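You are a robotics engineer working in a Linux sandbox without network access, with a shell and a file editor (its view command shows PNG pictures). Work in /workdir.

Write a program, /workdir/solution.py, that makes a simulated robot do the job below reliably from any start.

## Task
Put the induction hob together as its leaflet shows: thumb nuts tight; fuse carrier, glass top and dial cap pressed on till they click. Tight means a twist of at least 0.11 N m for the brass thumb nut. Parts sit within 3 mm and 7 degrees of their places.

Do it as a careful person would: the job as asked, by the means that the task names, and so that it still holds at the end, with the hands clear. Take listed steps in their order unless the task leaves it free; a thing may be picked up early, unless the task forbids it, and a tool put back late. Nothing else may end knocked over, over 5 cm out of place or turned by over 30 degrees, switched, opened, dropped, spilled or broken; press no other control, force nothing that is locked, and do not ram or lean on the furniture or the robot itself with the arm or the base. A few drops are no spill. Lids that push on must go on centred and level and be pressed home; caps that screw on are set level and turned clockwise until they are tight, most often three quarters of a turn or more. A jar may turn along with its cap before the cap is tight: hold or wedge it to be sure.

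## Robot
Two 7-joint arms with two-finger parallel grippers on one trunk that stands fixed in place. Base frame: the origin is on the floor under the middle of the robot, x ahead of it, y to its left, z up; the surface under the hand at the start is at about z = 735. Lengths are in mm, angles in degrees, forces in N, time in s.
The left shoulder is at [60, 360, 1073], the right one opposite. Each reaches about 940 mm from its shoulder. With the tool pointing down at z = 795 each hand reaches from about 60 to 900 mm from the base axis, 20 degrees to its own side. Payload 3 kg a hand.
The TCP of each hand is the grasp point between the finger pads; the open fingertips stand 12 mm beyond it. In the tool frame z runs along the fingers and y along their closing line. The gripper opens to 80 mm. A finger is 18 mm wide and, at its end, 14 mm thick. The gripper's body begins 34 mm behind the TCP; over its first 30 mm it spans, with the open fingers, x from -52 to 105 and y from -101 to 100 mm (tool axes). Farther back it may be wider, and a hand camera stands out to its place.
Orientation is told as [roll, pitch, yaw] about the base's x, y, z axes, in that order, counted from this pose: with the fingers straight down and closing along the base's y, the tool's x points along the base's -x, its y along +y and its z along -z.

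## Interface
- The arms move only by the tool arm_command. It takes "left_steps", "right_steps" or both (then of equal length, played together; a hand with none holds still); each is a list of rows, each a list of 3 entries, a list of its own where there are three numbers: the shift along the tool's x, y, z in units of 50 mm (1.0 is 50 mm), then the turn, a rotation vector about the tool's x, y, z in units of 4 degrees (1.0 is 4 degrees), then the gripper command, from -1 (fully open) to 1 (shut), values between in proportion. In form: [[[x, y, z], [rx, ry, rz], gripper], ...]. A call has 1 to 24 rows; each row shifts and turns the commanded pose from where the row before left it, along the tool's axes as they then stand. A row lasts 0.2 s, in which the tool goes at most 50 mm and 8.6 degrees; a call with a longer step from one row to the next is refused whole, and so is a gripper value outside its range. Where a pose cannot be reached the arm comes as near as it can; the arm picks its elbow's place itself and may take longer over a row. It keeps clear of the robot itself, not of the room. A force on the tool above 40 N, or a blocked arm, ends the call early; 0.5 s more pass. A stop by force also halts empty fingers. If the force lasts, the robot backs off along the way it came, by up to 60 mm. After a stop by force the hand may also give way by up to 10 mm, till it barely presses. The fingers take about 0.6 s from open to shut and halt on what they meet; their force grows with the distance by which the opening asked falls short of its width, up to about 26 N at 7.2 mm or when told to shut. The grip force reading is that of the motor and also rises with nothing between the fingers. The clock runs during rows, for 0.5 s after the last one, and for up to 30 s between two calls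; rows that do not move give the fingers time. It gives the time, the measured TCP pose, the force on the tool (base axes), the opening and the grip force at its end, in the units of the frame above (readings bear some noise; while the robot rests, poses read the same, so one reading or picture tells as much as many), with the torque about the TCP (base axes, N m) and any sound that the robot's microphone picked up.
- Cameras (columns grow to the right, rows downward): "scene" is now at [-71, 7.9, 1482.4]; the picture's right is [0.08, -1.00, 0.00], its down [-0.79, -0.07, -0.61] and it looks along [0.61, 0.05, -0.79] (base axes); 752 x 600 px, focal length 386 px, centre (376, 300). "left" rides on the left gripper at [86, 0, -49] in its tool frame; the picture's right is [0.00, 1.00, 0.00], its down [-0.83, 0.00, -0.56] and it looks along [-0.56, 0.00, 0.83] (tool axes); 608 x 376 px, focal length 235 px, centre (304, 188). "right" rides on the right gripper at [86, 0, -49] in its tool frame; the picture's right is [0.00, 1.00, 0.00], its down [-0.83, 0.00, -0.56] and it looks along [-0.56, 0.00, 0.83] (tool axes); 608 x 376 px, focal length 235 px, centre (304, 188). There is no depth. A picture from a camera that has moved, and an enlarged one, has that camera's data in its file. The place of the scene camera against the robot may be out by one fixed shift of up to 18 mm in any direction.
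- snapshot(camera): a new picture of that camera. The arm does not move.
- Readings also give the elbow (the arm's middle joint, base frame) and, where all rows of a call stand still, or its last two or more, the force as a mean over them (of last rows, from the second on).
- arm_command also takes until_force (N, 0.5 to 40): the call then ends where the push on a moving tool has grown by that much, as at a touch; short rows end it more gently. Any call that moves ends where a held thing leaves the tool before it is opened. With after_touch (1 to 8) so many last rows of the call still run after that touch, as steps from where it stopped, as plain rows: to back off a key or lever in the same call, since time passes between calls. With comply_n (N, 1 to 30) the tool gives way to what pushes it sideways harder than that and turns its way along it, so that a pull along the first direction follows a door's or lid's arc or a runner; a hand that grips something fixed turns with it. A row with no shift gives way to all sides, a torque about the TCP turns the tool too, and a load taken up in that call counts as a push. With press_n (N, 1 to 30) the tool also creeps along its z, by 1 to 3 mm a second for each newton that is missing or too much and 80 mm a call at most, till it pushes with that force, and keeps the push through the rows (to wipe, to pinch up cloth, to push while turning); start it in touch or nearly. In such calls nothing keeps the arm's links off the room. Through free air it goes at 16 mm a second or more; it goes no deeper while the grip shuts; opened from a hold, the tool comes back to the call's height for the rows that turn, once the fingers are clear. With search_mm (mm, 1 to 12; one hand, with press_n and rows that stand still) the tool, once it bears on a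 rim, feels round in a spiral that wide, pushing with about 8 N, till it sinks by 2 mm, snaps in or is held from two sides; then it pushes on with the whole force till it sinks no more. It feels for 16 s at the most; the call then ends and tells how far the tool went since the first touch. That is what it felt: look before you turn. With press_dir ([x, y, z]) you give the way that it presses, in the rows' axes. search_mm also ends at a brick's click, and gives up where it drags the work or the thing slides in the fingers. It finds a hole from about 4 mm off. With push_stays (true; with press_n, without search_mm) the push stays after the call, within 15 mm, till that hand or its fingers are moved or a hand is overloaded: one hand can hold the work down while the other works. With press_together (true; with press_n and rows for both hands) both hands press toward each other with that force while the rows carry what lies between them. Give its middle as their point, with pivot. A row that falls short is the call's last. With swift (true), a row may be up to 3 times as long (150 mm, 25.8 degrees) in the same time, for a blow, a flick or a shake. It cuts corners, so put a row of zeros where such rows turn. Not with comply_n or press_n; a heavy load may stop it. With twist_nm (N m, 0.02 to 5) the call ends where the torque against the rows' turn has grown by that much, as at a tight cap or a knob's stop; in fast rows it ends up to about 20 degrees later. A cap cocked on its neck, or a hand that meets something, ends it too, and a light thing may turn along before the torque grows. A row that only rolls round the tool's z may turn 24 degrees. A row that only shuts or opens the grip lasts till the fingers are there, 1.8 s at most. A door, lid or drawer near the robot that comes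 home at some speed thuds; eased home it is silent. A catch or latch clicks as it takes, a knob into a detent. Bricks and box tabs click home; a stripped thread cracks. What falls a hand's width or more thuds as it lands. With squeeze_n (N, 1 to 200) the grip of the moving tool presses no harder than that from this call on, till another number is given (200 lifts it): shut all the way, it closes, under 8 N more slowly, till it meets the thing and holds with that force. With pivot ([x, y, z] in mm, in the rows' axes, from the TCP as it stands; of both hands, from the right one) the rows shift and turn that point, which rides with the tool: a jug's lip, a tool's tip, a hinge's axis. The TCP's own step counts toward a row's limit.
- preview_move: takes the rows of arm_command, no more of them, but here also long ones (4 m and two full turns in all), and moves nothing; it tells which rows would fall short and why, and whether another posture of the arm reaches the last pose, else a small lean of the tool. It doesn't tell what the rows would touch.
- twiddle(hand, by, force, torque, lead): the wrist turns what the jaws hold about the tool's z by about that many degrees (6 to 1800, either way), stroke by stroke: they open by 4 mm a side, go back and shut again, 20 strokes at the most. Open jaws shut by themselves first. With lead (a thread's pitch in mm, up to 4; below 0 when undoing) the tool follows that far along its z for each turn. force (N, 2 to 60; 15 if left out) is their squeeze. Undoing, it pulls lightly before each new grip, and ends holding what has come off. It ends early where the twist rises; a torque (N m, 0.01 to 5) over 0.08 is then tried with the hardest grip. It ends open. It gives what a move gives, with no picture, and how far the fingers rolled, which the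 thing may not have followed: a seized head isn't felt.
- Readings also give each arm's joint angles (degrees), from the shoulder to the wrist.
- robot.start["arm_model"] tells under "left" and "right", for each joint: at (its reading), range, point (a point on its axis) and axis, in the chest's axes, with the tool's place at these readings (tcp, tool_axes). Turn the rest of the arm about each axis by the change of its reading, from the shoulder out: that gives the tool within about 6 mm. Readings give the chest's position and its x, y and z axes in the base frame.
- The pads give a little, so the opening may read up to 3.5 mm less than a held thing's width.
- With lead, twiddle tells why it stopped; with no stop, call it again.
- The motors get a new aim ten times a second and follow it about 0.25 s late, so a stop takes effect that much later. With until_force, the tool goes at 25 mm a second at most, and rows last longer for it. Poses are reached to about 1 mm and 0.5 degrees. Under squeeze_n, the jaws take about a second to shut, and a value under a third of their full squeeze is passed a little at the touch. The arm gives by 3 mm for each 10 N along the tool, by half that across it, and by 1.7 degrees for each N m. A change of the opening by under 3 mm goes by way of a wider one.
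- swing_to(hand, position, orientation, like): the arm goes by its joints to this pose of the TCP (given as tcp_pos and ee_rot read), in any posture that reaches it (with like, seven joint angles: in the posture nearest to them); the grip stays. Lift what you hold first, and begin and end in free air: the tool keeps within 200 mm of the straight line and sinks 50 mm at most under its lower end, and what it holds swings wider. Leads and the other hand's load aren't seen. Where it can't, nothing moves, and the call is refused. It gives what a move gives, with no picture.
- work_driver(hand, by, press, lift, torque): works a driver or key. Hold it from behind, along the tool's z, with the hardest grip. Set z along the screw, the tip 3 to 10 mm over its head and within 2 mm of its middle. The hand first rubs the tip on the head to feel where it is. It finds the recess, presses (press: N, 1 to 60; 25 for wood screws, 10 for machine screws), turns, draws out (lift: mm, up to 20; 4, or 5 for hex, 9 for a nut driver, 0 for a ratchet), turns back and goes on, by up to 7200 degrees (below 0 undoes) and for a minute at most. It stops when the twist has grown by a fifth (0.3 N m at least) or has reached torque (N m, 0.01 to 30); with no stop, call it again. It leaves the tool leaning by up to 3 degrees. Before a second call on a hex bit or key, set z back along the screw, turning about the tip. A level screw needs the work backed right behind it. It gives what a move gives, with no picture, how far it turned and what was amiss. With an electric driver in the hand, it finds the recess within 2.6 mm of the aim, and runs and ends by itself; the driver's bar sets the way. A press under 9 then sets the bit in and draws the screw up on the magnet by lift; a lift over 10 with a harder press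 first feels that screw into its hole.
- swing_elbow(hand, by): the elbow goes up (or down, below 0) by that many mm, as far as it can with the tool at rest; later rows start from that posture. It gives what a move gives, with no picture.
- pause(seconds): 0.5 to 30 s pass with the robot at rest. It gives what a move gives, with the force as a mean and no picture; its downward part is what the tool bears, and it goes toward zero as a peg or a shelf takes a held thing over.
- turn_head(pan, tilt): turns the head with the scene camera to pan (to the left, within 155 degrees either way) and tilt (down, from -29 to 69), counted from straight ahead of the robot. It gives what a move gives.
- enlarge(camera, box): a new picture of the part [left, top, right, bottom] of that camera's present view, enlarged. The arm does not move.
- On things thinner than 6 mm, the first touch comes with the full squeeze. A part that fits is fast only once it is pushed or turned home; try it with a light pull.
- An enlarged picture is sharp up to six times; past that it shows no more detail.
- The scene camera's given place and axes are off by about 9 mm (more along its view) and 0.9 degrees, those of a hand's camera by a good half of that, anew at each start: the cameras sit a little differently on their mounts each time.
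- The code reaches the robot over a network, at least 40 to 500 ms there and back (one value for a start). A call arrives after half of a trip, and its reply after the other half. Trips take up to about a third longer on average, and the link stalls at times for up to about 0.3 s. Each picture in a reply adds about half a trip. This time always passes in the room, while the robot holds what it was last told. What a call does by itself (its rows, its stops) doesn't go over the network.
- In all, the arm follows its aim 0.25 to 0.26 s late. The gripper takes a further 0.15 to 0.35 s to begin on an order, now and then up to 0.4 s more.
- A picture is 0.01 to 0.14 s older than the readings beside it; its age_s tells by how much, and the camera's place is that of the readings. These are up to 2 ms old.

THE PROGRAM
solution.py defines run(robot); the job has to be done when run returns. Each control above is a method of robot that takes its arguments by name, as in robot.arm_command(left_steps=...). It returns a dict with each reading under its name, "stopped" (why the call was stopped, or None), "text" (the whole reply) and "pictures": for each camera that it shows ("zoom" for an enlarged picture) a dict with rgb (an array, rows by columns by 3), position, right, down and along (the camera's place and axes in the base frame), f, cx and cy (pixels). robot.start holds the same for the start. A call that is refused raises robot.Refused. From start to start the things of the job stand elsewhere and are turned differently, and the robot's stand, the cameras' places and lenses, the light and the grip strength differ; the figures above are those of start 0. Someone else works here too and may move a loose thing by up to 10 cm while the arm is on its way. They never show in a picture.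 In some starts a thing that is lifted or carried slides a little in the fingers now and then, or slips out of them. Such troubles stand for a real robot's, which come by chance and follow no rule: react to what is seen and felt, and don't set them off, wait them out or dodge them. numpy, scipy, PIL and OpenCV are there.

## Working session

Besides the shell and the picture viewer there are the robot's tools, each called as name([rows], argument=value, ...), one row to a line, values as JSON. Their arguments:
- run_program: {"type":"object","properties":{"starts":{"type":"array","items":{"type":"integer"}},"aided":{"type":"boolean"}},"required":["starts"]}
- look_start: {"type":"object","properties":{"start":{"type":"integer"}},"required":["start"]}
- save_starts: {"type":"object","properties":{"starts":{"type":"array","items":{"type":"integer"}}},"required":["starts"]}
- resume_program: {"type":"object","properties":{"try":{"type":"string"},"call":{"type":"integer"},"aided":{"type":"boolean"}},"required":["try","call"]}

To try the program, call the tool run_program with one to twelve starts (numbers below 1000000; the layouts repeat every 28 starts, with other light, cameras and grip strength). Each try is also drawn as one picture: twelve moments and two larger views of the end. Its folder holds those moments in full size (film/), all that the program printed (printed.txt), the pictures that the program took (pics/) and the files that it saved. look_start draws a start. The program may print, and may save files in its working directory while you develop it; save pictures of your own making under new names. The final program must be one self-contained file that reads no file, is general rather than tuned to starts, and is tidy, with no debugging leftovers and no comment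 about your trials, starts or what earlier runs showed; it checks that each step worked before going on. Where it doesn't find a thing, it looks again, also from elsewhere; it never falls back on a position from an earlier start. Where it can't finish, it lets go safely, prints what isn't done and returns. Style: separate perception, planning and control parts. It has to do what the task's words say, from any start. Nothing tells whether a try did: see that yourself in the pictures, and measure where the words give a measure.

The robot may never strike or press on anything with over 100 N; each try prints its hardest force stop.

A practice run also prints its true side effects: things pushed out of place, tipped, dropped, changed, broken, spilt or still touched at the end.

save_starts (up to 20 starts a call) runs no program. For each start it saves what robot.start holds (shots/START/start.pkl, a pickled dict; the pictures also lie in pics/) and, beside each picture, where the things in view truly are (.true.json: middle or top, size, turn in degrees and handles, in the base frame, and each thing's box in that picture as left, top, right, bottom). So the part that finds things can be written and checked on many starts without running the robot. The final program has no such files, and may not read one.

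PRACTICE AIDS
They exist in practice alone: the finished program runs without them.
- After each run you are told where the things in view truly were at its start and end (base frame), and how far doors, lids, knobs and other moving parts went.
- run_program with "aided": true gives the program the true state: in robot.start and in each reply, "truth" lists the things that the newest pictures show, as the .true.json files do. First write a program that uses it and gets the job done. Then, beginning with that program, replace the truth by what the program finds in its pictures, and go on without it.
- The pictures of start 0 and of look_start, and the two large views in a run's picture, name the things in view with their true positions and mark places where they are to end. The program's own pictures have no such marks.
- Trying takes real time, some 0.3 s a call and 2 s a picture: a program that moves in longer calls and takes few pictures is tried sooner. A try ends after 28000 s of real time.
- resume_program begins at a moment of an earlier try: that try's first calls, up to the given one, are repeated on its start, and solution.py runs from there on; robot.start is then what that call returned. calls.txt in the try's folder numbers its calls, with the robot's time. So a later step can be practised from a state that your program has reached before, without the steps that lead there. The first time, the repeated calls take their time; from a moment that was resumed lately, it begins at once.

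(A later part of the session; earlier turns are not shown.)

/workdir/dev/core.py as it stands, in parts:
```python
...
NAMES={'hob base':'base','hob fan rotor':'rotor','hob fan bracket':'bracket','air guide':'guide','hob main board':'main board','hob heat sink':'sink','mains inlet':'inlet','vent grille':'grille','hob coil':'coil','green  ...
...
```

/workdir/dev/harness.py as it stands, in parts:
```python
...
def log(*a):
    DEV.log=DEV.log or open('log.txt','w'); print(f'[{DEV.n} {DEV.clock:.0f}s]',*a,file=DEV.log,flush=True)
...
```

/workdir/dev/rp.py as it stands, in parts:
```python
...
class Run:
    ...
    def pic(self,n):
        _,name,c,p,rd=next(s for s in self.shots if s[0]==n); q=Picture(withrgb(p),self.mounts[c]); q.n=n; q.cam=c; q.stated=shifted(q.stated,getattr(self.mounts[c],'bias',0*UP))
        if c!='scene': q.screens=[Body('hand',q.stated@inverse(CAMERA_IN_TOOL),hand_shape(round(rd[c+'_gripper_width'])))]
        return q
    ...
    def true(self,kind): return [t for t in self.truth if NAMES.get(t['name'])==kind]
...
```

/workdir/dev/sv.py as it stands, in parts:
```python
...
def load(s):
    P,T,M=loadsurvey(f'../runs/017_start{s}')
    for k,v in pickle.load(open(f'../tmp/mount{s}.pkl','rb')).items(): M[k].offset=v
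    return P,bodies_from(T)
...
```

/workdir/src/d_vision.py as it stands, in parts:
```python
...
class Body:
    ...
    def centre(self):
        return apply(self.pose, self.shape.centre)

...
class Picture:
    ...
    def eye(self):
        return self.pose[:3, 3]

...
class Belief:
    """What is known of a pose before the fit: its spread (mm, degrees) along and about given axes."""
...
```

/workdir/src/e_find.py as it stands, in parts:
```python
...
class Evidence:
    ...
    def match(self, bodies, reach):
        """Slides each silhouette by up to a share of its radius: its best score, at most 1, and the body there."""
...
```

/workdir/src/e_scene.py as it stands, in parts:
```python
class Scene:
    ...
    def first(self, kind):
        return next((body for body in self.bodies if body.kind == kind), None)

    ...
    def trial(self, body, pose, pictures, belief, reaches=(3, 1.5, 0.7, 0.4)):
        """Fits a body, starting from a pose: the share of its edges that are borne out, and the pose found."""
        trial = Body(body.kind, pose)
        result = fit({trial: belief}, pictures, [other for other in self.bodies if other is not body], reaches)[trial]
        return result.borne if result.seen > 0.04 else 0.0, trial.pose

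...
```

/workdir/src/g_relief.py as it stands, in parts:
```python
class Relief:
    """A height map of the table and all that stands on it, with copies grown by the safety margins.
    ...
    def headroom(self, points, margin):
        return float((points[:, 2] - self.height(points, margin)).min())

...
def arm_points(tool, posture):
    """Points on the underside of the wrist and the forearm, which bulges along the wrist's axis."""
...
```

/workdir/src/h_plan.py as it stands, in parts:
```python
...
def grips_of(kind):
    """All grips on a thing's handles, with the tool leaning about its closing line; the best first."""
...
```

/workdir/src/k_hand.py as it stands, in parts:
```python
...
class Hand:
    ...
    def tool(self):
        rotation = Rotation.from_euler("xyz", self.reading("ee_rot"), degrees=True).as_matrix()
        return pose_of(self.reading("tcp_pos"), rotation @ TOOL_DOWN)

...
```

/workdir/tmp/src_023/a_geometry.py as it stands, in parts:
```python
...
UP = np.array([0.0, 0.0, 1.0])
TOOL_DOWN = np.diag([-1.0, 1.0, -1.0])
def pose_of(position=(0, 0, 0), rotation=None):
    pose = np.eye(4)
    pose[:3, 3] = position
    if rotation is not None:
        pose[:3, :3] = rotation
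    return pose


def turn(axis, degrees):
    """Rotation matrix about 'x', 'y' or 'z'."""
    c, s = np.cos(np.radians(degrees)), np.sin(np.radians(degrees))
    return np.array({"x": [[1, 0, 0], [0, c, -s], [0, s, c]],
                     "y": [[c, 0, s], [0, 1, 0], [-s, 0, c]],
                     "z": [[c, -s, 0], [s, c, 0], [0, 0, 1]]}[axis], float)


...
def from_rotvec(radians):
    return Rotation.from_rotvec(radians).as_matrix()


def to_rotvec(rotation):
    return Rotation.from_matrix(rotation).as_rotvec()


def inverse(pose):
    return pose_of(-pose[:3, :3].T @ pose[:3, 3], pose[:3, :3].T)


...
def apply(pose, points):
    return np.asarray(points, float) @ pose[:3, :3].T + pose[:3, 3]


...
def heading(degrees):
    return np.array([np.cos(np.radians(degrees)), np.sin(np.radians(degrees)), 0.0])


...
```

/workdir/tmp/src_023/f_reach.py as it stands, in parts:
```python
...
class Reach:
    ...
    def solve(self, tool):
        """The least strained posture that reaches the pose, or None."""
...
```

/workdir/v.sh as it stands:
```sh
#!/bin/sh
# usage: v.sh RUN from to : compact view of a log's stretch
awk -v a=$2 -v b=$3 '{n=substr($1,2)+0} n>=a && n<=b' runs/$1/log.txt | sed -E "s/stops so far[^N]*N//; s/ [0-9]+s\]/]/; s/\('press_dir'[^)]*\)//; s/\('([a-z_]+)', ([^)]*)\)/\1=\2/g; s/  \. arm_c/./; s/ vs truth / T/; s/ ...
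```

View /workdir/tmp/o.png

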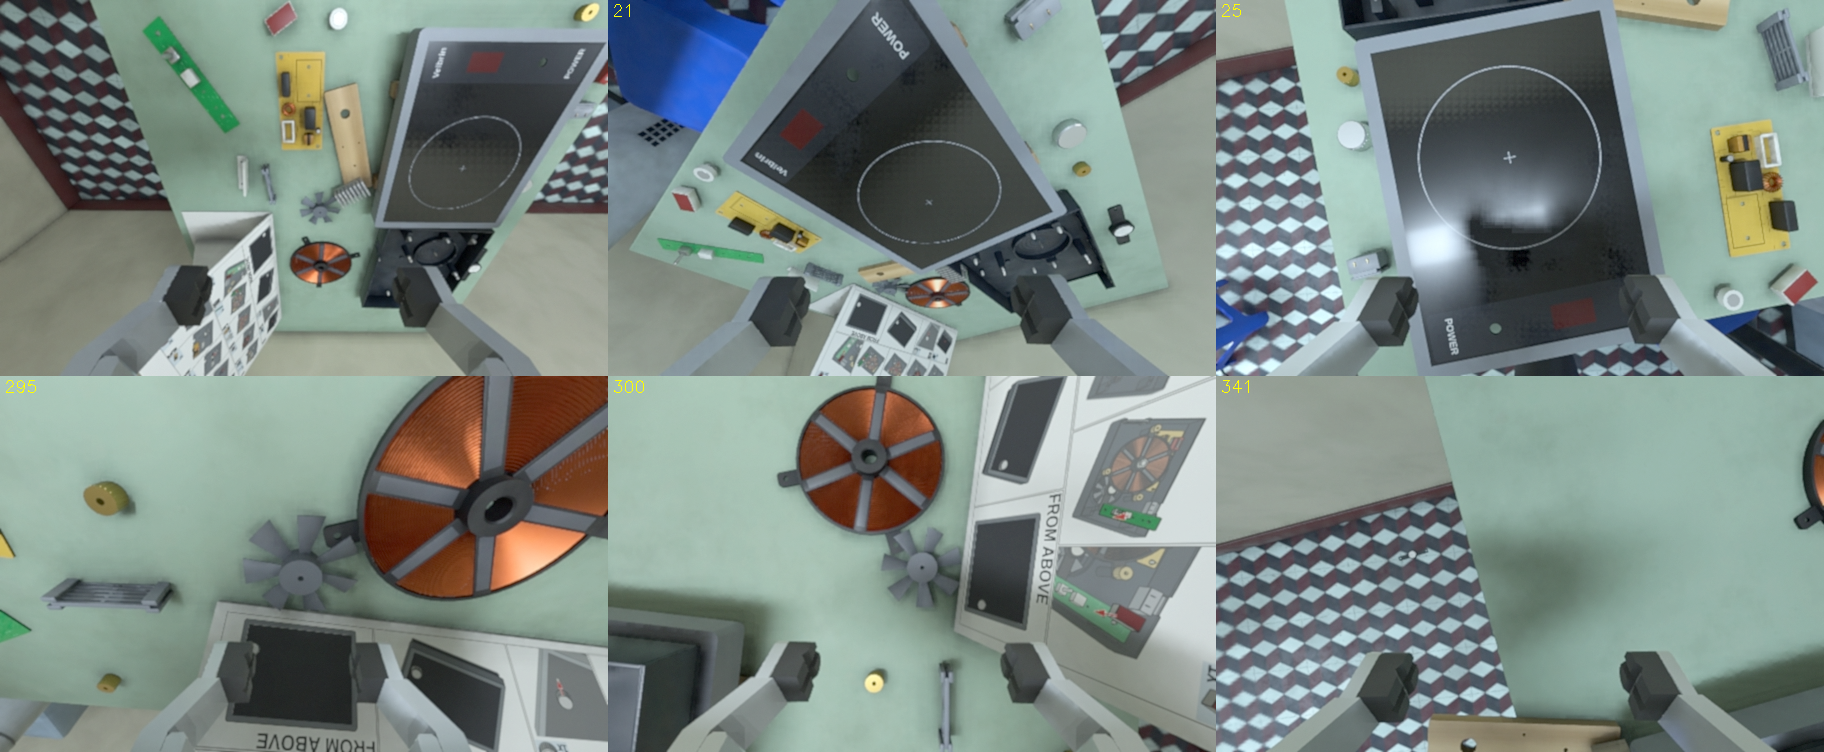

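```bash
cd /workdir; ./v.sh 024_start34 445 470; ./v.sh 024_start34 545 567 | grep -v until; echo; ./v.sh 024_start37 425 449; ls runs/024_start34/ | grep fuse | tr '\n' ' '; ls runs/024_start37/ | grep fuse | tr '\n' ' '
```

```text
[445] . l z 873.4 F [0.7, -1.2, -0.2] w 22.7 
[447] fit base 0.80 d 0.1 0.3 0.0 -0.0 -0.0 -0.0
[447] fit main board 0.89/0.89/0.89 d -0.6 -0.2 0.3 0.3 -0.3 -0.1
[447] error -> main board 0.7 mm 0.4 deg T[0.4 0.1 0.9] yaw 0.2
[447] STATE 03main
[447] mount -> None
[448] . l z 1332.6 F [-0.2, 0.3, -0.1] w 79.8 
[449] . r z 826.6 F [0.5, 0.5, -0.8] w 41.8 
[451] fit fuse 0.98 d -0.5 0.1 -0.5 -0.1 0.0 0.1
[451] fit fuse 0.97 d -0.0 0.4 -0.0 -0.0 0.0 -0.0
[451] grasp fuse right lean 0 skew 0 handle 30 open 42 T[ 0.6 -0.9 0.6] yaw -0.1
[452] . r z 775.6 F [0.2, 0.3, 0.5] w 41.8 
[453] . r z 768.8 F [-0.5, -0.2, 0.3] w 41.8 
[454] . until_force=6 r z 755.9 F [-0.4, 0.6, -0.5] w 41.8 
[455] . r z 755.7 F [-0.6, -0.3, 0.0] w 29.4 
[456] . r z 770.1 F [-0.1, -0.2, 0.3] w 29.4 
[458] held fuse 0.96 d -3.1 -0.1 -0.0 -0.1 -0.7 0.1 w 29.4
[459] . r z 881.4 F [0.5, -0.8, 0.0] w 29.4 
[460] . r z 856.6 F [0.1, 0.1, 0.6] w 29.4 
[461] . r z 857.0 F [0.5, 0.7, 0.9] w 29.4 
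[463] held fuse 0.98 d 0.5 -0.0 -0.2 -0.1 -0.5 0.0 w 29.4
[463] fit base 0.76 d 0.0 -0.3 0.0 0.0 0.0 0.1
[463] fit main board 0.82 d -0.5 -0.1 0.0 0.0 -0.0 -0.2
[464] . r z 852.2 F [-0.1, 0.5, 0.1] w 29.4 
[465] . r z 846.3 F [-0.5, 0.3, -0.9] w 29.4 
[466] . r z 845.1 F [0.4, 0.2, 0.9] w 29.4 
[468] held fuse 0.69/0.78/..18../0.79 d 3.5 -0.0 -0.5 -0.1 14.1 0.3 w 29.4
[468] fit base 0.77 d -0.1 -0.1 0.0 0.0 0.0 -0.0
[468] fit main board 0.81 d 0.2 0.2 0.0 0.0 -0.0 0.2
[468] TROUBLE the fuse has slid in the fingers @ run run mount seat line_up
[469] . r z 893.7 F [-0.2, 0.5, 0.1] w 29.4 
[469] set_down fuse 689.0 -73.5 735.0 0.0 0.0 -120.0
[470] . r z 823.7 F [0.6, -0.4, 0.8] w 29.4 
[545] . l z 757.7 F [0.0, 0.0, -0.1] w 29.5 
[546] . l z 772.5 F [-0.3, 0.3, -0.4] w 29.5 
[548] held fuse 0.73/0.90 d 2.4 -0.0 1.4 0.1 16.8 -1.0 w 29.5
[549] . l z 879.8 F [-0.1, 0.2, -0.2] w 29.5 
[550] . l z 859.9 F [-0.3, -0.8, 0.2] w 29.5 
[551] . l z 859.8 F [-0.2, 0.0, 0.1] w 29.5 
[553] held fuse 0.91 d 0.7 0.1 -0.4 -0.0 0.3 -0.0 w 29.5
[553] fit base 0.78 d 0.5 0.1 -0.0 -0.0 -0.0 0.1
[553] fit main board 0.80 d -0.5 -0.2 0.0 0.0 -0.0 -0.2
[554] . l z 853.7 F [0.2, 0.1, -0.5] w 29.5 
[555] . l z 846.4 F [-0.5, -0.7, -0.2] w 29.5 
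[556] . l z 845.3 F [0.8, -0.6, -0.1] w 29.5 
[558] held fuse 0.89 d -0.1 -0.1 -0.0 -0.0 -0.1 0.0 w 29.5
[558] fit base 0.76 d 0.3 0.1 -0.0 -0.0 -0.0 0.1
[558] fit main board 0.77 d -0.2 -0.1 -0.0 -0.0 -0.0 0.0
[559] . l z 841.0 F [-0.4, 0.2, -0.7] w 29.5 
[560] . l z 839.6 F [-0.4, 0.6, -0.8] w 29.5 
[561] . l z 838.6 F [0.4, -0.5, -0.4] w 29.5 
[562] . l z 839.4 F [-0.3, -0.6, -0.9] w 29.5 
[564] . press_n=8 search_mm=3 l z 833.0 F [-1.8, -0.1, 1.2] w 29.5 stopped in row 6 (left hand): it sank and bears again, or is held from tw
[566] held fuse 0.82/0.81/..7../0.96 d 2.0 -0.0 -1.9 0.2 14.9 0.2 w 29.5
[566] fit base 0.81 d 0.9 0.2 -0.0 -0.0 -0.0 -0.4
[566] fit main board 0.77 d -0.1 0.6 0.0 0.0 -0.0 0.3
[566] TROUBLE the fuse has slid in the fingers @ mount seat lower line_up
[566] GIVE UP g fuse
[567] . l z 884.2 F [1.1, -0.2, -0.7] w 29.5 
[567] set_down fuse 751.2 394.1 735.0 0.0 0.0 -150.0

[427] fit fuse 0.97 d 0.5 0.0 -0.4 -0.0 -0.0 0.4
[427] fit fuse 0.97 d 0.6 -0.0 -0.0 -0.0 -0.0 -0.0
[430] fit fuse 0.97 d 0.1 0.6 -0.3 0.1 -0.0 0.2
[430] fit fuse 0.97 d -0.0 -0.2 -0.0 0.0 -0.0 0.0
[430] grasp fuse right lean 0 skew 0 handle 30 open 42 T[-0.2 0.4 0.7] yaw 0.4
[433] . until_force=6 r z 758.9 F [0.4, 0.5, 0.8] w 42.0 
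[437] held fuse 0.48/0.88 d 2.1 0.0 2.5 -0.2 17.5 0.1 w 28.8
[443] held fuse 0.92 d 0.4 0.1 -0.2 0.0 0.4 -0.2 w 28.8
[443] fit base 0.86 d -0.3 0.5 0.0 0.0 -0.0 0.1
[443] fit main board 0.85 d -0.4 0.3 0.0 0.0 -0.0 -0.0
[448] held fuse 0.83/0.85/0.74/0.90 d 3.5 -0.1 -0.8 -0.3 17.2 -0.4 w 28.8
[448] fit base 0.89 d -0.0 -0.3 -0.0 -0.0 -0.0 -0.0
[448] fit main board 0.83 d -0.1 -0.0 0.0 0.0 -0.0 0.1
[448] TROUBLE the fuse has slid in the fingers @ run run mount seat line_up
[449] set_down fuse 651.4 -283.2 735.1 0.0 0.0 60.0
f0451_fuse.jpg f0458_fuse.jpg f0463_fuse.jpg f0468_fuse.jpg f0474_fuse.jpg f0483_fuse.jpg f0487_fuse.jpg f0494_fuse.jpg f0499_fuse.jpg f0508_fuse.jpg f0514_fuse.jpg f0521_fuse.jpg f0526_fuse.jpg f0536_fuse.jpg f0541_fuse.jpg f0548_fuse.jpg f0553_fuse.jpg f0558_fuse.jpg f0566_fuse.jpg f0571_fuse.jpg f0580_fuse.jpg f0406_fuse.jpg f0413_fuse.jpg f0418_fuse.jpg f0427_fuse.jpg f0430_fuse.jpg f0437_fuse.jpg f0443_fuse.jpg f0448_fuse.jpg f0454_fuse.jpg f0464_fuse.jpg f0471_fuse.jpg f0474_fuse.jpg f0479_fuse.jpg 
```

```bash
cd /workdir; python3 - <<'E'
import cv2,numpy as np
f=['024_start34/f0463_fuse','024_start34/f0468_fuse','024_start34/f0566_fuse','024_start37/f0437_fuse','024_start37/f0443_fuse','024_start37/f0448_fuse']
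I=[cv2.imread(f'runs/{n}.jpg')[:,-608:] for n in f]
cv2.imwrite('tmp/o.png',np.vstack([np.hstack(I[:3]),np.hstack(I[3:])]))
E
cat > dev/slid.py <<'E'
import sys,re,glob
for f in sorted(glob.glob(f'/workdir/runs/{sys.argv[1]}_start*/log.txt')):
    out=[];last=''
    for l in open(f):
        m=re.match(r'\[(\d+) (\d+)s\]\s+held ([a-z ]+) (\S+) d (.*) w',l)
        if m:
            d=[float(v) for v in m[5].split()]
            if max(map(abs,d[:3]))>2.2 or max(map(abs,d[3:]))>5: out.append(f'{m[1]}{m[3][:4]}({d[0]:.0f},{d[2]:.0f},{d[4]:.0f}°{"g" if last=="g" else ""})')
            last=''
        if '] grasp' in l: last='g'
        m=re.match(r'\[(\d+).*TROUBLE the ([a-z ]+) is not.*check_load',l)
        if m: out.append(f'{m[1]}DROP-{m[2]}')
    print(f.split('/')[-2][4:],*out)
E
python3 dev/slid.py 024
```

```text
start28 295guid(-1,-2,-1°g) 435fuse(3,2,-0°g) 811disp(2,1,0°g)
start31
start34 458fuse(-3,-0,-1°g) 468fuse(4,-0,14°) 494fuse(4,2,29°g) 548fuse(2,1,17°g) 566fuse(2,-2,15°)
start35 196DROP-base 564DROP-coil 771key (0,4,0°)
start36
start37 326roto(-1,5,-0°) 437fuse(2,2,18°g) 448fuse(4,-1,17°) 519sink(0,2,-1°) 580inle(-2,-3,-0°g) 613DROP-coil 987cap(-0,4,0°g) 991cap(1,3,-1°)
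start39 203main(-1,4,-3°) 288sink(0,3,0°) 424DROP-coil
start41
start42 467DROP-sink 528DROP-sink 667DROP-coil
start44 299roto(1,4,1°) 425sink(0,7,1°) 587coil(2,5,-0°g) 615DROP-sensor
```

View /workdir/tmp/o.png

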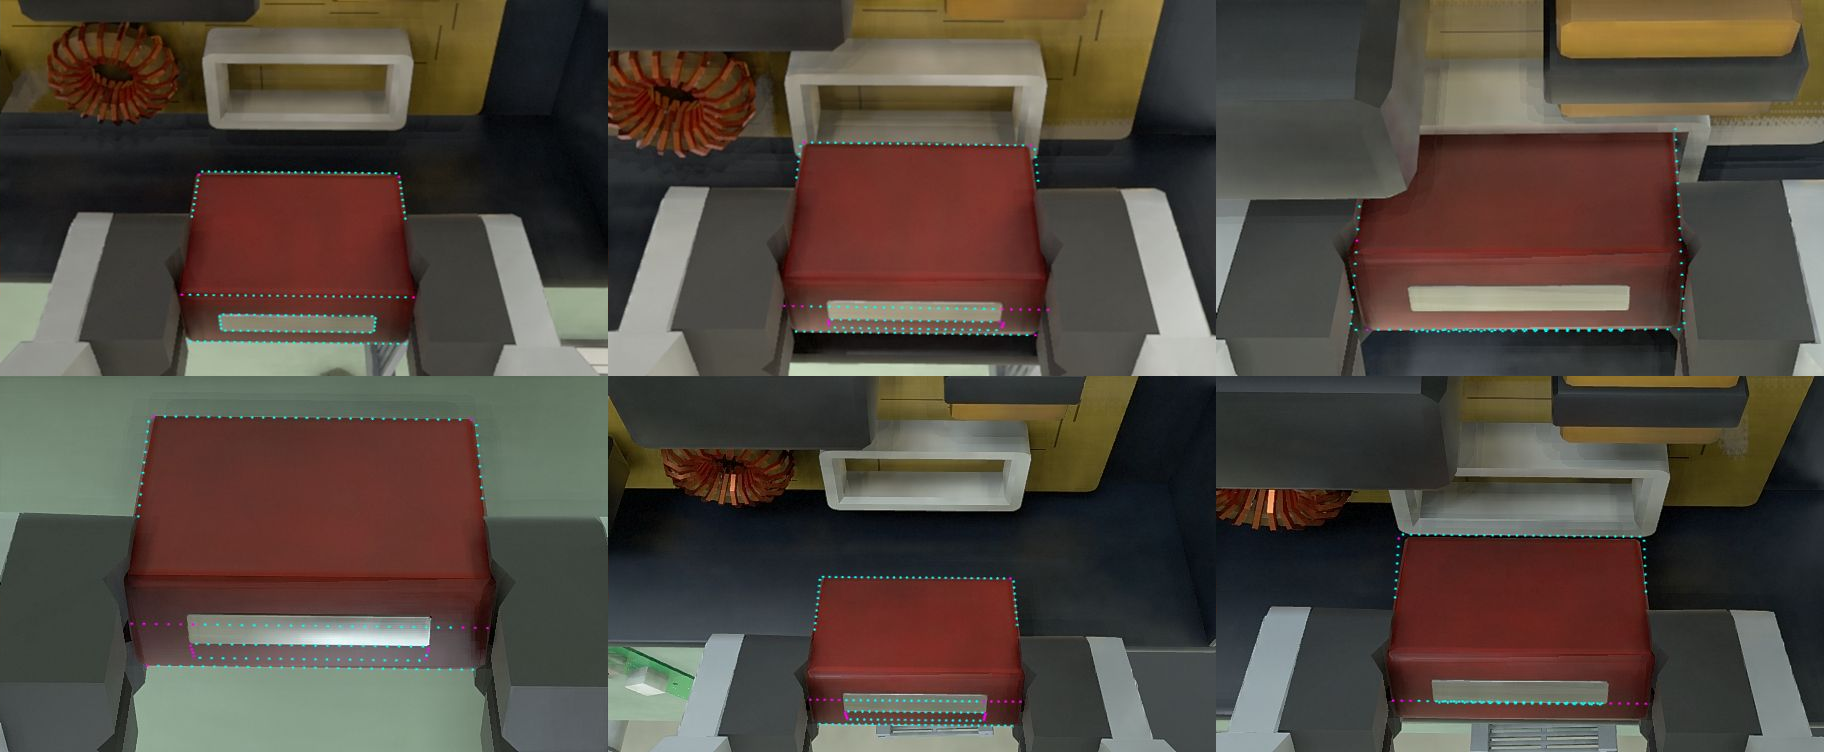

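```bash
cd /workdir; cat > tmp/a.py <<'E'
exec(open('/workdir/dev/rp.py').read())
for run,ns in (('024_start34',(458,463,468,494,548,553,558,566)),('024_start37',(437,443,448)),('024_start28',(435,))):
    R=Run(run,'s_03main.json'); sc=R.scene; body=sc.first('fuse')
    for n in ns:
        pics=[R.pic(n-1),R.pic(n)]; tool=pics[0].screens[0].pose; res=[]
        hold=inverse(grips_of('fuse')[0].tool)
        for x,z,t in itertools.product((-4,-2,0,2,4),(-4,-2,0,2,4,7),(0,)):
            b,p=sc.trial(body,tool@pose_of((x,0,z),turn('y',t))@hold,pics,Belief((2,.5,2,1,2,1),tool[:3,:3]),(2,1,.5,.3))
            h=inverse(tool)@p; d=np.r_[(h-hold)[:3,3],np.degrees(to_rotvec(h[:3,:3]@hold[:3,:3].T))[1]]; res.append((b,d))
        out=[]
        for b,d in sorted(res,key=lambda r:-r[0]):
            m=[o for o in out if np.abs(o[1]-d).max()<1.2]
            if m: m[0][2]+=1
            else: out.append([b,d,1])
        print(run[-2:],n,*[f'{b:.2f}{d.round(1)}x{c}' for b,d,c in out[:3]])
E
python3 tmp/a.py
```

```text
34 458 0.97[-3.7 -0.1  0.3 -1. ]x8 0.94[-1.  -0.2 -0.7 10.2]x4 0.92[ 3.3 -0.8 -3.  18.1]x2
34 463 0.98[-2.5 -0.1 -0.3 -1.5]x8 0.91[ 1.2 -0.4 -1.7 11.7]x3 0.91[ 0.3 -0.2 -1.2 10.1]x1
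34 468 0.80[-2.4 -0.2  0.8  2.6]x2 0.77[ 2.8  0.6 -4.8 -0.3]x1 0.75[ 9.5  1.6 -7.5  9.8]x1
34 494 0.98[-0.8 -0.1  2.4 -0.7]x6 0.95[ 2.2  0.   1.4 15. ]x5 0.84[0.2 0.1 2.5 8.6]x1
34 548 0.96[-1.  -0.1  2.5 -1.1]x6 0.93[ 2.1 -0.1  1.4 15.2]x11 0.83[ 1.8 -0.   1.5 13.9]x1
34 553 0.96[-0.4  0.1  2.2 -0.5]x6 0.94[ 2.8  0.1  1.  15.4]x12 0.77[ -4.4  -0.1   5.  -11.2]x3
34 558 0.97[-0.8 -0.1  2.3 -0.8]x4 0.93[ 2.4 -0.1  1.2 14.9]x12 0.91[ 4.  -0.3 -0.2  1.2]x2
34 566 0.97[1.1 0.  1.3 0.1]x5 0.97[-0.1 -0.1  1.9 -0.4]x1 0.91[ 2.3  0.   0.7 18.3]x1
37 437 0.97[-0.8  0.1  3.2 -1.1]x6 0.91[ 1.9  0.   2.4 15. ]x13 0.82[ 1.3  0.1  4.9 11. ]x1
37 443 0.98[-0.4  0.   2.9 -1.3]x6 0.91[ 2.1  0.1  2.4 15.7]x2 0.83[3.2 0.1 0.4 9.3]x1
37 448 0.97[ 1.   0.1  1.9 -1.6]x4 0.96[ 1.8  0.1  1.  -3. ]x2 0.85[ 3.9 -0.1  0.6 12.3]x4
28 435 0.98[-0.  -0.2  3.5 -9.7]x4 0.84[ 1.7 -0.2  2.8 -7.7]x1 0.81[ 1.6 -0.1  4.2 12.2]x1
```

```bash
cd /workdir; cat > tmp/a.py <<'E'
import json,numpy as np,sys
for run,a,b in (('024_start37',428,436),('024_start34',542,547)):
  for l in open(f'/workdir/runs/{run}/replies.jsonl'):
    n,k,r=json.loads(l)
    if a<=r.get('n',0)<=b and n=='arm_command':
        s='left' if 'left_steps' in k else 'right'; R=k[s+'_steps']
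        print(r['n'],len(R),'dz cmd %.1f'%(sum(x[0][2] for x in R)*50),r[s+'_tcp_pos'],r[s+'_ee_rot'],r[s+'_joint angles'],[x[:100] for x in r['text'].split('\n') if 'reach' in x or 'short' in x])
E
python3 tmp/a.py; grep -h "grasp\|until_force', 6" runs/024_start37/log.txt | grep -A1 "grasp" | cut -c1-100 | head -0; python3 - <<'E'
import re,glob,collections
for f in sorted(glob.glob('/workdir/runs/024_start*/log.txt')):
    g=None;out=[]
    for l in open(f):
        if '] grasp' in l: g=l
        m=re.match(r'\[(\d+) (\d+)s\]\s+held ([a-z ]+) (\S+) d (.*) w',l)
        if m and g:
            d=[float(v) for v in m[5].split()]; out.append(f'{m[3][:3]}{d[0]:+.0f}{d[2]:+.0f}'.replace('-0','0').replace('+0','0')); g=None
    print(f.split('/')[-2][9:],*out)
E
```

```text
428 16 dz cmd -7.5 [653.2, -269.4, 827.2] [-0.1, -0.3, 90.1] [23.7, 30.9, -15.0, 115.9, 13.9, 34.7, -90.8] []
431 2 dz cmd 51.9 [651.4, -271.1, 773.4] [0.1, 0.2, 90.1] [23.3, 37.7, -14.1, 114.4, 16.9, 30.0, -92.7] []
432 1 dz cmd 4.1 [652.2, -269.6, 769.5] [0.0, -0.2, 90.7] [22.6, 38.2, -13.3, 114.1, 17.3, 29.5, -93.7] []
433 5 dz cmd 13.2 [650.6, -268.8, 758.9] [0.2, 0.2, 90.2] [22.9, 39.5, -13.3, 113.8, 17.3, 28.7, -92.8] []
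434 1 dz cmd 0.0 [650.6, -269.0, 758.6] [0.1, 0.2, 90.2] [22.9, 39.5, -13.2, 113.9, 17.3, 28.6, -92.9] []
435 4 dz cmd -14.0 [651.1, -268.6, 772.7] [0.2, 0.3, 90.2] [23.2, 37.7, -13.8, 114.4, 16.5, 29.9, -92.4] []
542 2 dz cmd 50.7 [734.8, 394.3, 775.2] [0.1, 0.1, -89.8] [-12.6, 46.8, 10.7, 95.4, -12.6, 38.8, -85.2] []
543 1 dz cmd 6.0 [732.5, 394.1, 768.4] [0.2, 0.1, -89.8] [-12.5, 47.2, 10.5, 95.8, -12.7, 37.9, -85.0] []
544 5 dz cmd 12.2 [731.2, 393.0, 757.5] [-0.1, -0.3, -89.9] [-12.6, 48.6, 10.6, 95.4, -12.7, 37.4, -85.2] []
545 1 dz cmd 0.0 [731.2, 393.0, 757.7] [-0.1, -0.3, -89.9] [-12.6, 48.5, 10.6, 95.4, -12.7, 37.4, -85.2] []
546 4 dz cmd -14.0 [731.7, 393.4, 772.5] [-0.1, -0.3, -89.9] [-12.9, 46.8, 11.0, 96.0, -12.4, 38.6, -85.4] []
28 nut+1+1 sen-1+1 bas00 gui-1-2 rot+10 bra00 mai+20 fus+3+2 sin-1+1 sin00 gri+10 inl+1+1 coi0-1 sen+10 nut+10 nut-1-1 nut+1+1 key+20 dis+2+1 cap-10
31 nut00 nut00 bas+1+1 gui+10 rot-10 fus-1+1 gri-10 inl-1-1 coi-10 sen0+1 nut00 nut00 key0+1 dis0-1
34 inl+1-1 nut00 nut-1+1 bas-2-1 gui00 rot+1+2 bra00 mai+10 fus-30 fus+4+2 fus0-1 fus+2+1
35 nut00 bas-10 bas-20 gui0-2 rot-10 bra0+1 mai0-1 fus0+1 fus-1+1 sin00 gri-1-2 inl00 coi-10 coi+10 sen00 nut0+1 nut00 nut00 key-1-1 dis00 cap-20
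36 inl-10 nut00 sen-1-2 bas-10 gui+10 rot0-1 bra00 mai00 fus00 fus-10 sin00 sin00 gri-1-1 gri00 inl-10 nut-10 nut00 key0+2 dis0-1
37 nut-1-1 dis0+1 bas-20 gui-2-2 rot-1-1 bra00 mai-10 fus+1+1 fus+2+2 sin+2-1 sin0-1 gri+10 inl-2-3 coi0-1 coi00 sen-10 nut00 nut-1-1 nut0-1 nut0+2 key00 dis00 cap0+4
39 bas-20 gui+10 rot00 bra+10 mai+10 fus-10 sin0+1 sin0+2 gri00 inl00 inl00 coi0-1 coi0+1 coi0-1 sen0-1 nut00 nut-1+1 nut-1-1 nut-1-1 key-10 dis00 cap00
41
42 nut0+1 nut0+1 bas0-1 gui-1-2 rot00 bra0-1 mai00 fus-10 sin-1-1 sin-10 sin0-1 sin-1-1 sin-1-1 sin0+2 sin+10 gri+1+1 inl00 coi0-1 sen00 nut0+1 nut00 nut0-1 nut00 key00 dis0+1 cap-1+1
44 nut00 dis-10 inl0-1 bas00 rot+1+1 bra00 mai00 fus-10 sin0+1 sin00 gri00 inl00 coi00 coi+2+5 sen00 sen+1+1 nut0-1 nut-1-1 nut00 nut-10 key+1-1 dis0-1 cap-10
```

```bash
cd /workdir; cat > dev/mv.py <<'E'
import json,sys,re
run,a,b=sys.argv[1],int(sys.argv[2]),int(sys.argv[3])
for l in open(f'/workdir/runs/{run}/replies.jsonl'):
    n,k,r=json.loads(l)
    if a<=r.get('n',0)<=b and n in('arm_command','swing_to'):
        for s in('left','right'):
            if s+'_steps' in k or k.get('hand')==s:
                R=k.get(s+'_steps',[])
                print(r['n'],s[0],len(R),*[' '.join(f'{v:.0f}' for v in r[s+x])+' |' for x in('_tcp_pos','_ee_rot','_joint angles')],*[x[:int(sys.argv[4]) if len(sys.argv)>4 else 150] for x in r['text'].split('\n') if 'reach' in x or 'short' in x or 'leant' in x])
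E
grep -E "grasp (coil|sensor)" runs/024_start*/log.txt | cut -c10-90; python3 dev/mv.py 024_start36 636 645 260; python3 dev/mv.py 024_start39 392 402; python3 - <<'E'
exec(open('/workdir/dev/rp.py').read())
R=Run('024_start36'); print(R.start['arm_model']['left']['range'])
E
```

```text
start28/log.txt:[209 370s] grasp sensor left lean 19 skew 0 handle 22 open 34 vs 
start28/log.txt:[585 916s] grasp coil left lean 10 skew 0 handle 34 open 46 vs tr
start28/log.txt:[612 951s] grasp sensor left lean 0 skew 0 handle 22 open 34 vs t
start31/log.txt:[682 1373s] grasp coil right lean 0 skew 0 handle 34 open 46 vs t
start31/log.txt:[710 1423s] grasp sensor left lean 0 skew 0 handle 22 open 34 vs 
start35/log.txt:[557 1059s] grasp coil left lean 19 skew 0 handle 34 open 46 vs t
start35/log.txt:[572 1093s] grasp coil left lean 0 skew 0 handle 34 open 46 vs tr
start35/log.txt:[600 1142s] grasp sensor right lean 0 skew 0 handle 22 open 34 vs
start36/log.txt:[224 435s] grasp sensor left lean 10 skew 0 handle 22 open 34 vs 
start36/log.txt:[640 1095s] grasp coil left lean 38 skew 0 handle 34 open 46 vs t
start37/log.txt:[606 1068s] grasp coil right lean 0 skew 0 handle 34 open 46 vs t
start37/log.txt:[623 1094s] grasp coil right lean 0 skew 0 handle 34 open 46 vs t
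start37/log.txt:[650 1136s] grasp sensor right lean 0 skew 0 handle 22 open 34 vs
start39/log.txt:[393 609s] grasp coil left lean 38 skew 0 handle 34 open 46 vs tr
start39/log.txt:[417 639s] grasp coil left lean 0 skew 0 handle 34 open 46 vs tru
start39/log.txt:[431 664s] grasp coil left lean 0 skew 0 handle 34 open 46 vs tru
start39/log.txt:[460 705s] grasp sensor right lean 0 skew 0 handle 22 open 34 vs 
start42/log.txt:[652 942s] grasp coil left lean 19 skew 0 handle 34 open 46 vs tr
start42/log.txt:[723 1063s] grasp sensor left lean 19 skew 0 handle 22 open 34 vs
start44/log.txt:[535 975s] grasp coil left lean 28 skew 0 handle 34 open 46 vs tr
start44/log.txt:[581 1068s] grasp coil right lean 0 skew 0 handle 34 open 46 vs t
start44/log.txt:[607 1120s] grasp sensor right lean 0 skew 0 handle 22 open 34 vs
start44/log.txt:[622 1150s] grasp sensor left lean 0 skew 0 handle 22 open 34 vs 
start44/log.txt:[633 1174s] grasp sensor left lean 30 skew 0 handle 22.0 open 34 
636 r 18 600 -473 1337 | 0 0 33 | 11 5 -24 73 2 103 -46 |
637 l 24 908 280 871 | 8 34 -179 | -19 66 35 68 -49 24 -153 |
638 l 2 932 255 831 | -0 38 166 | -14 78 37 53 -51 23 -168 |
641 l 2 931 255 771 | 0 38 166 | -10 87 36 43 -49 22 -172 |
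642 l 1 932 255 769 | 0 38 166 | -10 88 36 42 -49 22 -172 |
643 l 4 933 258 764 | -0 39 166 | -10 89 37 40 -49 22 -173 | the left forearm leant on something, up to 18 N
644 l 5 931 254 809 | 0 38 166 | -13 80 36 50 -50 22 -169 | the left forearm leant on something, up to 20 N
645 l 5 931 254 859 | 0 38 166 | -15 73 37 57 -50 23 -167 |
394 l 2 924 177 772 | -0 38 164 | -6 92 48 36 -66 27 -165 |
395 l 1 924 177 768 | -0 38 164 | -6 93 48 35 -65 27 -166 |
396 l 3 924 177 758 | 0 38 164 | -3 97 50 28 -62 28 -171 |
397 l 1 924 178 758 | 0 38 164 | -3 97 50 28 -63 28 -170 |
398 l 4 924 178 772 | 0 38 164 | -5 91 42 37 -57 25 -167 |
401 l 24 836 238 845 | -4 -21 -61 | -18 62 37 70 -15 48 -53 |
402 l 19 753 283 845 | 0 38 59 | -15 59 22 66 14 79 54 |
[[-164.0, 164.0], [-99.0, 99.0], [-164.0, 164.0], [6.0, 174.0], [-164.0, 164.0], [-33.0, 179.0], [-209.0, 119.0]]
```

```bash
cd /workdir; cat > tmp/a.py <<'E'
exec(open('/workdir/dev/rp.py').read())
for run,st,n in (('024_start36','s_07inle.json',643),('024_start39','s_07inle.json',396),('024_start44','s_08coil.json',649)):
  R=Run(run,st); sc=R.scene
  rel=Relief(sc.table,[b for b in sc.bodies if b.kind!=('coil' if n!=649 else 'sensor')])
  m=R.start['arm_model']['left']
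  def fk(q):
    T=np.eye(4); out=[]
    for p,a,q0,qq in zip(m['point'],m['axis'],m['at'],q):
        out.append((apply(T,p)+R.start['chest position'],T[:3,:3]@a))
        T=T@pose_of(p)@pose_of(rotation=from_rotvec(np.radians(qq-q0)*np.array(a)))@pose_of(-np.array(p))
    return out
  ball = np.array([heading(a) * np.cos(dip) - np.sin(dip) * UP for a in range(0, 360, 30) for dip in (0, 0.8)] + [-UP])
  for name,k,r in R.R:
    if r.get('n')==n:
        tool=pose_of(r['left_tcp_pos'],Rotation.from_euler('xyz',r['left_ee_rot'],degrees=True).as_matrix()@TOOL_DOWN); p=R.reaches[0].solve(tool)
        J=fk(r['left_joint angles']); w,a=J[5]; print(run,w.round(),a.round(2),'mine',p.wrist.round(),p.joints.round(),r['left_joint angles'],round(rel.headroom(arm_points(tool,p),14)),[l for l in r['text'].split('\n') if 'leant' in l or 'reach' in l])
        print([(s,(w+s*a).round()[2],round(rel.headroom(w+s*a+62*ball,1))) for s in (-80,0,80)])
        print([(b.kind,b.centre.round().tolist()) for b in sc.bodies if np.linalg.norm((b.centre-w)[:2])<130+b.shape.radius])
E
python3 tmp/a.py
```

```text
024_start36 [744. 316. 872.] [0.33 0.94 0.07] mine [738. 277. 874.] [   6.   82.    2.   44.   12.   16. -199.] [-9.7, 89.0, 36.8, 39.9, -48.6, 21.5, -173.4] 8 ['the left forearm leant on something, up to 18 N']
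[(-80, np.float64(866.0), -16), (0, np.float64(872.0), 75), (80, np.float64(878.0), 81)]
[('glass', [541.0, 149.0, 779.0]), ('base', [541.0, 150.0, 820.0]), ('rest', [540.0, 150.0, 749.0]), ('coil', [928.0, 264.0, 744.0]), ('grille', [605.0, 291.0, 818.0])]
024_start39 [740. 244. 867.] [0.39 0.91 0.1 ] mine [732. 221. 868.] [  10.   86.    4.   37.   -0.   19. -187.] [-2.6, 96.9, 50.0, 28.2, -62.5, 28.2, -170.7] 12 []
[(-80, np.float64(860.0), 63), (0, np.float64(867.0), 70), (80, np.float64(875.0), 78)]
[('glass', [503.0, 55.0, 778.0]), ('base', [503.0, 54.0, 820.0]), ('leaflet', [1084.0, 58.0, 867.0]), ('coil', [920.0, 186.0, 743.0]), ('grille', [577.0, 190.0, 818.0])]
024_start44 [573. 337. 890.] [0.34 0.92 0.2 ] mine [568. 313. 887.] [ 10.  50.  -5. 109.   0. -10.   7.] [9.7, 49.9, -7.7, 108.5, -16.7, -9.6, 23.4] -1 ['the left forearm leant on something, up to 11 N']
[(-80, np.float64(874.0), -1), (0, np.float64(890.0), 93), (80, np.float64(906.0), 109)]
[('glass', [501.0, 44.0, 779.0]), ('base', [503.0, 48.0, 820.0]), ('grille', [566.0, 190.0, 818.0]), ('display', [518.0, 315.0, 744.0])]
```

```bash
cd /workdir; ls shots | sort -n | tr '\n' ' '; cat dev/core.py | head -30; cat > tmp/a.py <<'E'
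exec(open('/workdir/dev/core.py').read())
for s in range(28):
    T={}
    for f in glob.glob(f'shots/{s}/pics/*.true.json'):
        d=json.load(open(f)); d=d if isinstance(d,list) else d.get('things',d)
        for t in d: T[(t['name'],tuple(t['centre']))]=t
    sp=lambda t:min(np.hypot(t['centre'][0]-60,t['centre'][1]-y) for y in(360,-360))
    g=[t for t in T.values() if t['name']=='hob glass top']
    print(s,len(T),g and (g[0]['centre'][:2],g[0]['yaw']),*[f"{NAMES.get(t['name'],t['name'])}:{sp(t):.0f}" for t in T.values() if sp(t)>825 or sp(t)<300],*[f"SINKtilt{t['tilt']}" for t in T.values() if 'sink' in t['name'] and 0<t['tilt']<15])
E
python3 tmp/a.py
```

```text
0 1 2 3 4 5 6 7 8 9 10 11 12 13 14 15 16 17 18 19 20 21 22 23 24 25 26 27 28 29 30 31 import glob,json,os,sys,time,pickle
for _f in sorted(glob.glob('/workdir/src/*.py')): exec(compile(open(_f).read(),_f,'exec'))
np.set_printoptions(suppress=True,linewidth=170,precision=2)
NAMES={'hob base':'base','hob fan rotor':'rotor','hob fan bracket':'bracket','air guide':'guide','hob main board':'main board','hob heat sink':'sink','mains inlet':'inlet','vent grille':'grille','hob coil':'coil','green key board':'key board','display module':'display','red fuse carrier':'fuse','brass thumb nut':'nut','hob glass top':'glass','hob dial cap':'cap','heat sensor':'sensor','hob parts rack':'rack','glass rest':'rest'}
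def loadpic(n,mounts,cam=None):
    p=json.load(open(n+'.json')); p['rgb']=cv2.imread(n+'.png')[...,::-1].copy()
    q=Picture(p,mounts[cam or p['cam']]); q.meta=p; q.name=n; return q
def gam(im,g=0.65): return ((im/255.)**g*255).astype('uint8')
def grid(ims,n):
    ims=list(ims)
    while len(ims)%n: ims.append(ims[0]*0)
    return np.vstack([np.hstack(ims[i:i+n]) for i in range(0,len(ims),n)])
def overlay(pic,bodies,size=480,rad=None,others=(),centre=None):
    b=bodies[0]; c=b.centre if centre is None else np.array(centre); rad=rad or b.shape.radius*1.08
    u=pic.project(c); r=rad*pic.focal/apply(inverse(pic.pose),c)[2]; s=size/2/r
    M=np.array([[s,0,size/2-s*u[0]],[0,s,size/2-s*u[1]]])
    im=gam(cv2.warpAffine(pic.rgb[...,::-1],M,(size,size),flags=cv2.INTER_CUBIC))
    for b in bodies:
        m=EdgeMatch(b,pic,list(others)+list(bodies),1.0); ok=m.misses(.7)[1]>.14
        for q,o in zip(m.pixels@M[:,:2].T+M[:,2],ok): cv2.circle(im,(int(q[0]*16),int(q[1]*16)),12,(255,255,0) if o else (255,0,255),-1,cv2.LINE_AA,4)
    return im
def show(pose): return np.r_[pose[:3,3],Rotation.from_matrix(pose[:3,:3]).as_euler('xyz',degrees=True)].round(2)
def loadsurvey(folder):
    d=json.load(open(folder+'/survey.json')); mounts={c:Mount() for c in ('left','right','scene')}; out=[]
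    for e in d['log']:
        S=np.array(e['stated']); m=np.array(e['middle'])+.5
        p=Picture(dict(rgb=cv2.imread(f"{folder}/{e['name']}.png")[...,::-1],position=S[:3,3],right=S[:3,0],down=S[:3,1],along=S[:3,2],f=e['f'],cx=m[0],cy=m[1]),mounts[e['cam']],[Body('hand',np.array(e['tool']),hand_shape(round(e['opening'])))] if e['tool'] else [])
        p.tag,p.cam,p.name=e['tag'],e['cam'],e['name']; out.append(p)
    return out,d['truth'],mounts
0 16 ([458.0, 93.0], -138.0) cap:296
1 16 [] base:848 bracket:838
2 16 ([502.0, -320.0], -180.0)
3 16 ([502.0, -20.0], -180.0) base:844 display:284 SINKtilt3
4 16 ([493.0, 33.0], -137.0) coil:853
5 16 ([511.0, 58.0], -135.0) guide:874 grille:838 coil:853
6 16 ([459.0, 93.0], -134.0) guide:837
7 16 [] nut:281
8 16 ([540.0, 149.0], -136.0) guide:845 grille:861 coil:873
9 16 ([452.0, -70.0], -180.0) inlet:238 nut:858
10 16 ([500.0, 186.0], -136.0) grille:886 coil:848 nut:255 nut:285
11 16 [] sink:853 coil:877
12 16 [] coil:870 sensor:861
13 16 [] display:235 fuse:267
14 16 ([511.0, 129.0], -135.0) guide:831 grille:837 coil:839
15 16 [] coil:853 fuse:848
16 16 [] guide:883 coil:853
17 16 ([451.0, 93.0], -137.0)
18 16 ([490.0, 108.0], -133.0) rotor:831 coil:877
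19 16 [] coil:853 sensor:850
20 16 [] coil:863
21 16 [] coil:853
22 16 ([492.0, 39.0], -136.0) grille:825 coil:862
23 16 ([489.0, 116.0], -134.0) coil:868
24 16 ([475.0, 51.0], -137.0) grille:843 coil:870
25 16 ([492.0, 181.0], -133.0) inlet:282 coil:871 sensor:856
26 16 ([511.0, 58.0], -135.0) coil:876
27 16 [] sink:842 coil:864
```

```bash
cd /workdir; ./v.sh 024_start42 652 666 | grep -v "^\[[0-9]*\] \. [lr] z"; grep -E "^\[(67[1-9]|68[0-9]) " runs/024_start42/log.txt | grep recog | cut -c1-150; grep -h -A2 "held coil" runs/024_start{28,35,37,39,44}/log.txt | grep "fit base" | cut -c1-40 | tr '\n' ' '; python3 - <<'E'
import cv2,numpy as np
f=['024_start42/f0660_base','024_start42/f0665_base']
import glob
I=[cv2.imread(f'runs/{n}.jpg') for n in f if glob.glob(f'runs/{n}.jpg')]
I=[np.hstack([i,i*0])[:,:1216] for i in I]
cv2.imwrite('tmp/o.png',np.vstack(I))
E
```

```text
[652] fit coil 0.85 d -0.0 -0.2 0.3 0.2 0.2 0.1
[652] fit coil 0.85 d -0.0 0.1 0.0 0.0 0.0 -0.0
[652] grasp coil left lean 19 skew 0 handle 34 open 46 T[ 0.2 0.1 -0.4] yaw 0.0
[655] . until_force=6 l z 757.6 F [-0.7, -0.7, 1.1] w 46.3 
[658] held coil 0.90 d -0.3 -0.1 -0.9 0.2 0.1 0.3 w 33.6
[661] held coil 0.92 d -0.0 0.0 0.0 0.0 0.0 0.0 w 33.6
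[661] fit base 0.84 d 0.5 -0.2 0.0 -0.0 0.0 -0.1
[665] held coil 0.90 d 0.0 0.0 0.0 0.0 0.0 0.0 w 33.6
[665] FIT-FAIL base 0.00 d 0.7 0.9 0.0 0.0 -0.0 -0.8
[665] FIT-FAIL base 0.00/0.00/..5../0.00 d 0.9 0.8 0.0 0.0 0.0 -0.9
[665] TROUBLE the base is not where it was @ mount seat line_up see_parent follow
[666] set_down coil 758.0 384.8 735.1 0.0 0.0 -120.0
[671 973s]   recognise coil 1 views: coil 0.63 @702,303
[674 978s]   recognise assembly 1 views: 
[677 980s]   recognise assembly 1 views: 
[680 983s]   recognise assembly 1 views: 
[683 985s]   recognise assembly 1 views: 
[686 986s]   recognise assembly 1 views: 
[594 930s]   fit base 0.83 d -1.1 0.1 0. [598 934s]   fit base 0.83 d 0.1 0.1 0.0 [581 1110s]   fit base 0.81 d 0.0 0.1 -0 [585 1115s]   fit base 0.85 d -0.1 -0.0  [632 1110s]   fit base 0.79 d 0.3 -0.1 - [636 1114s]   fit base 0.79 d -1.0 -0.2  [441 680s]   fit base 0.86 d 0.6 0.1 -0. [445 683s]   fit base 0.89 d 0.1 -0.1 -0 [544 993s]   fit base 0.80 d -0.3 -0.3 0 [548 997s]   fit base 0.77 d 0.3 0.7 0.0 [555 1017s]   fit base 0.65 d 0.1 -1.4 - [557 1020s]   fit base 0.62 d -1.4 -5.8  [590 1083s]   fit base 0.65 d -0.0 0.4 0 [594 1087s]   fit base 0.66 d -0.7 1.1 - [599 1105s]   fit base 0.68 d -1.4 -0.1  
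```

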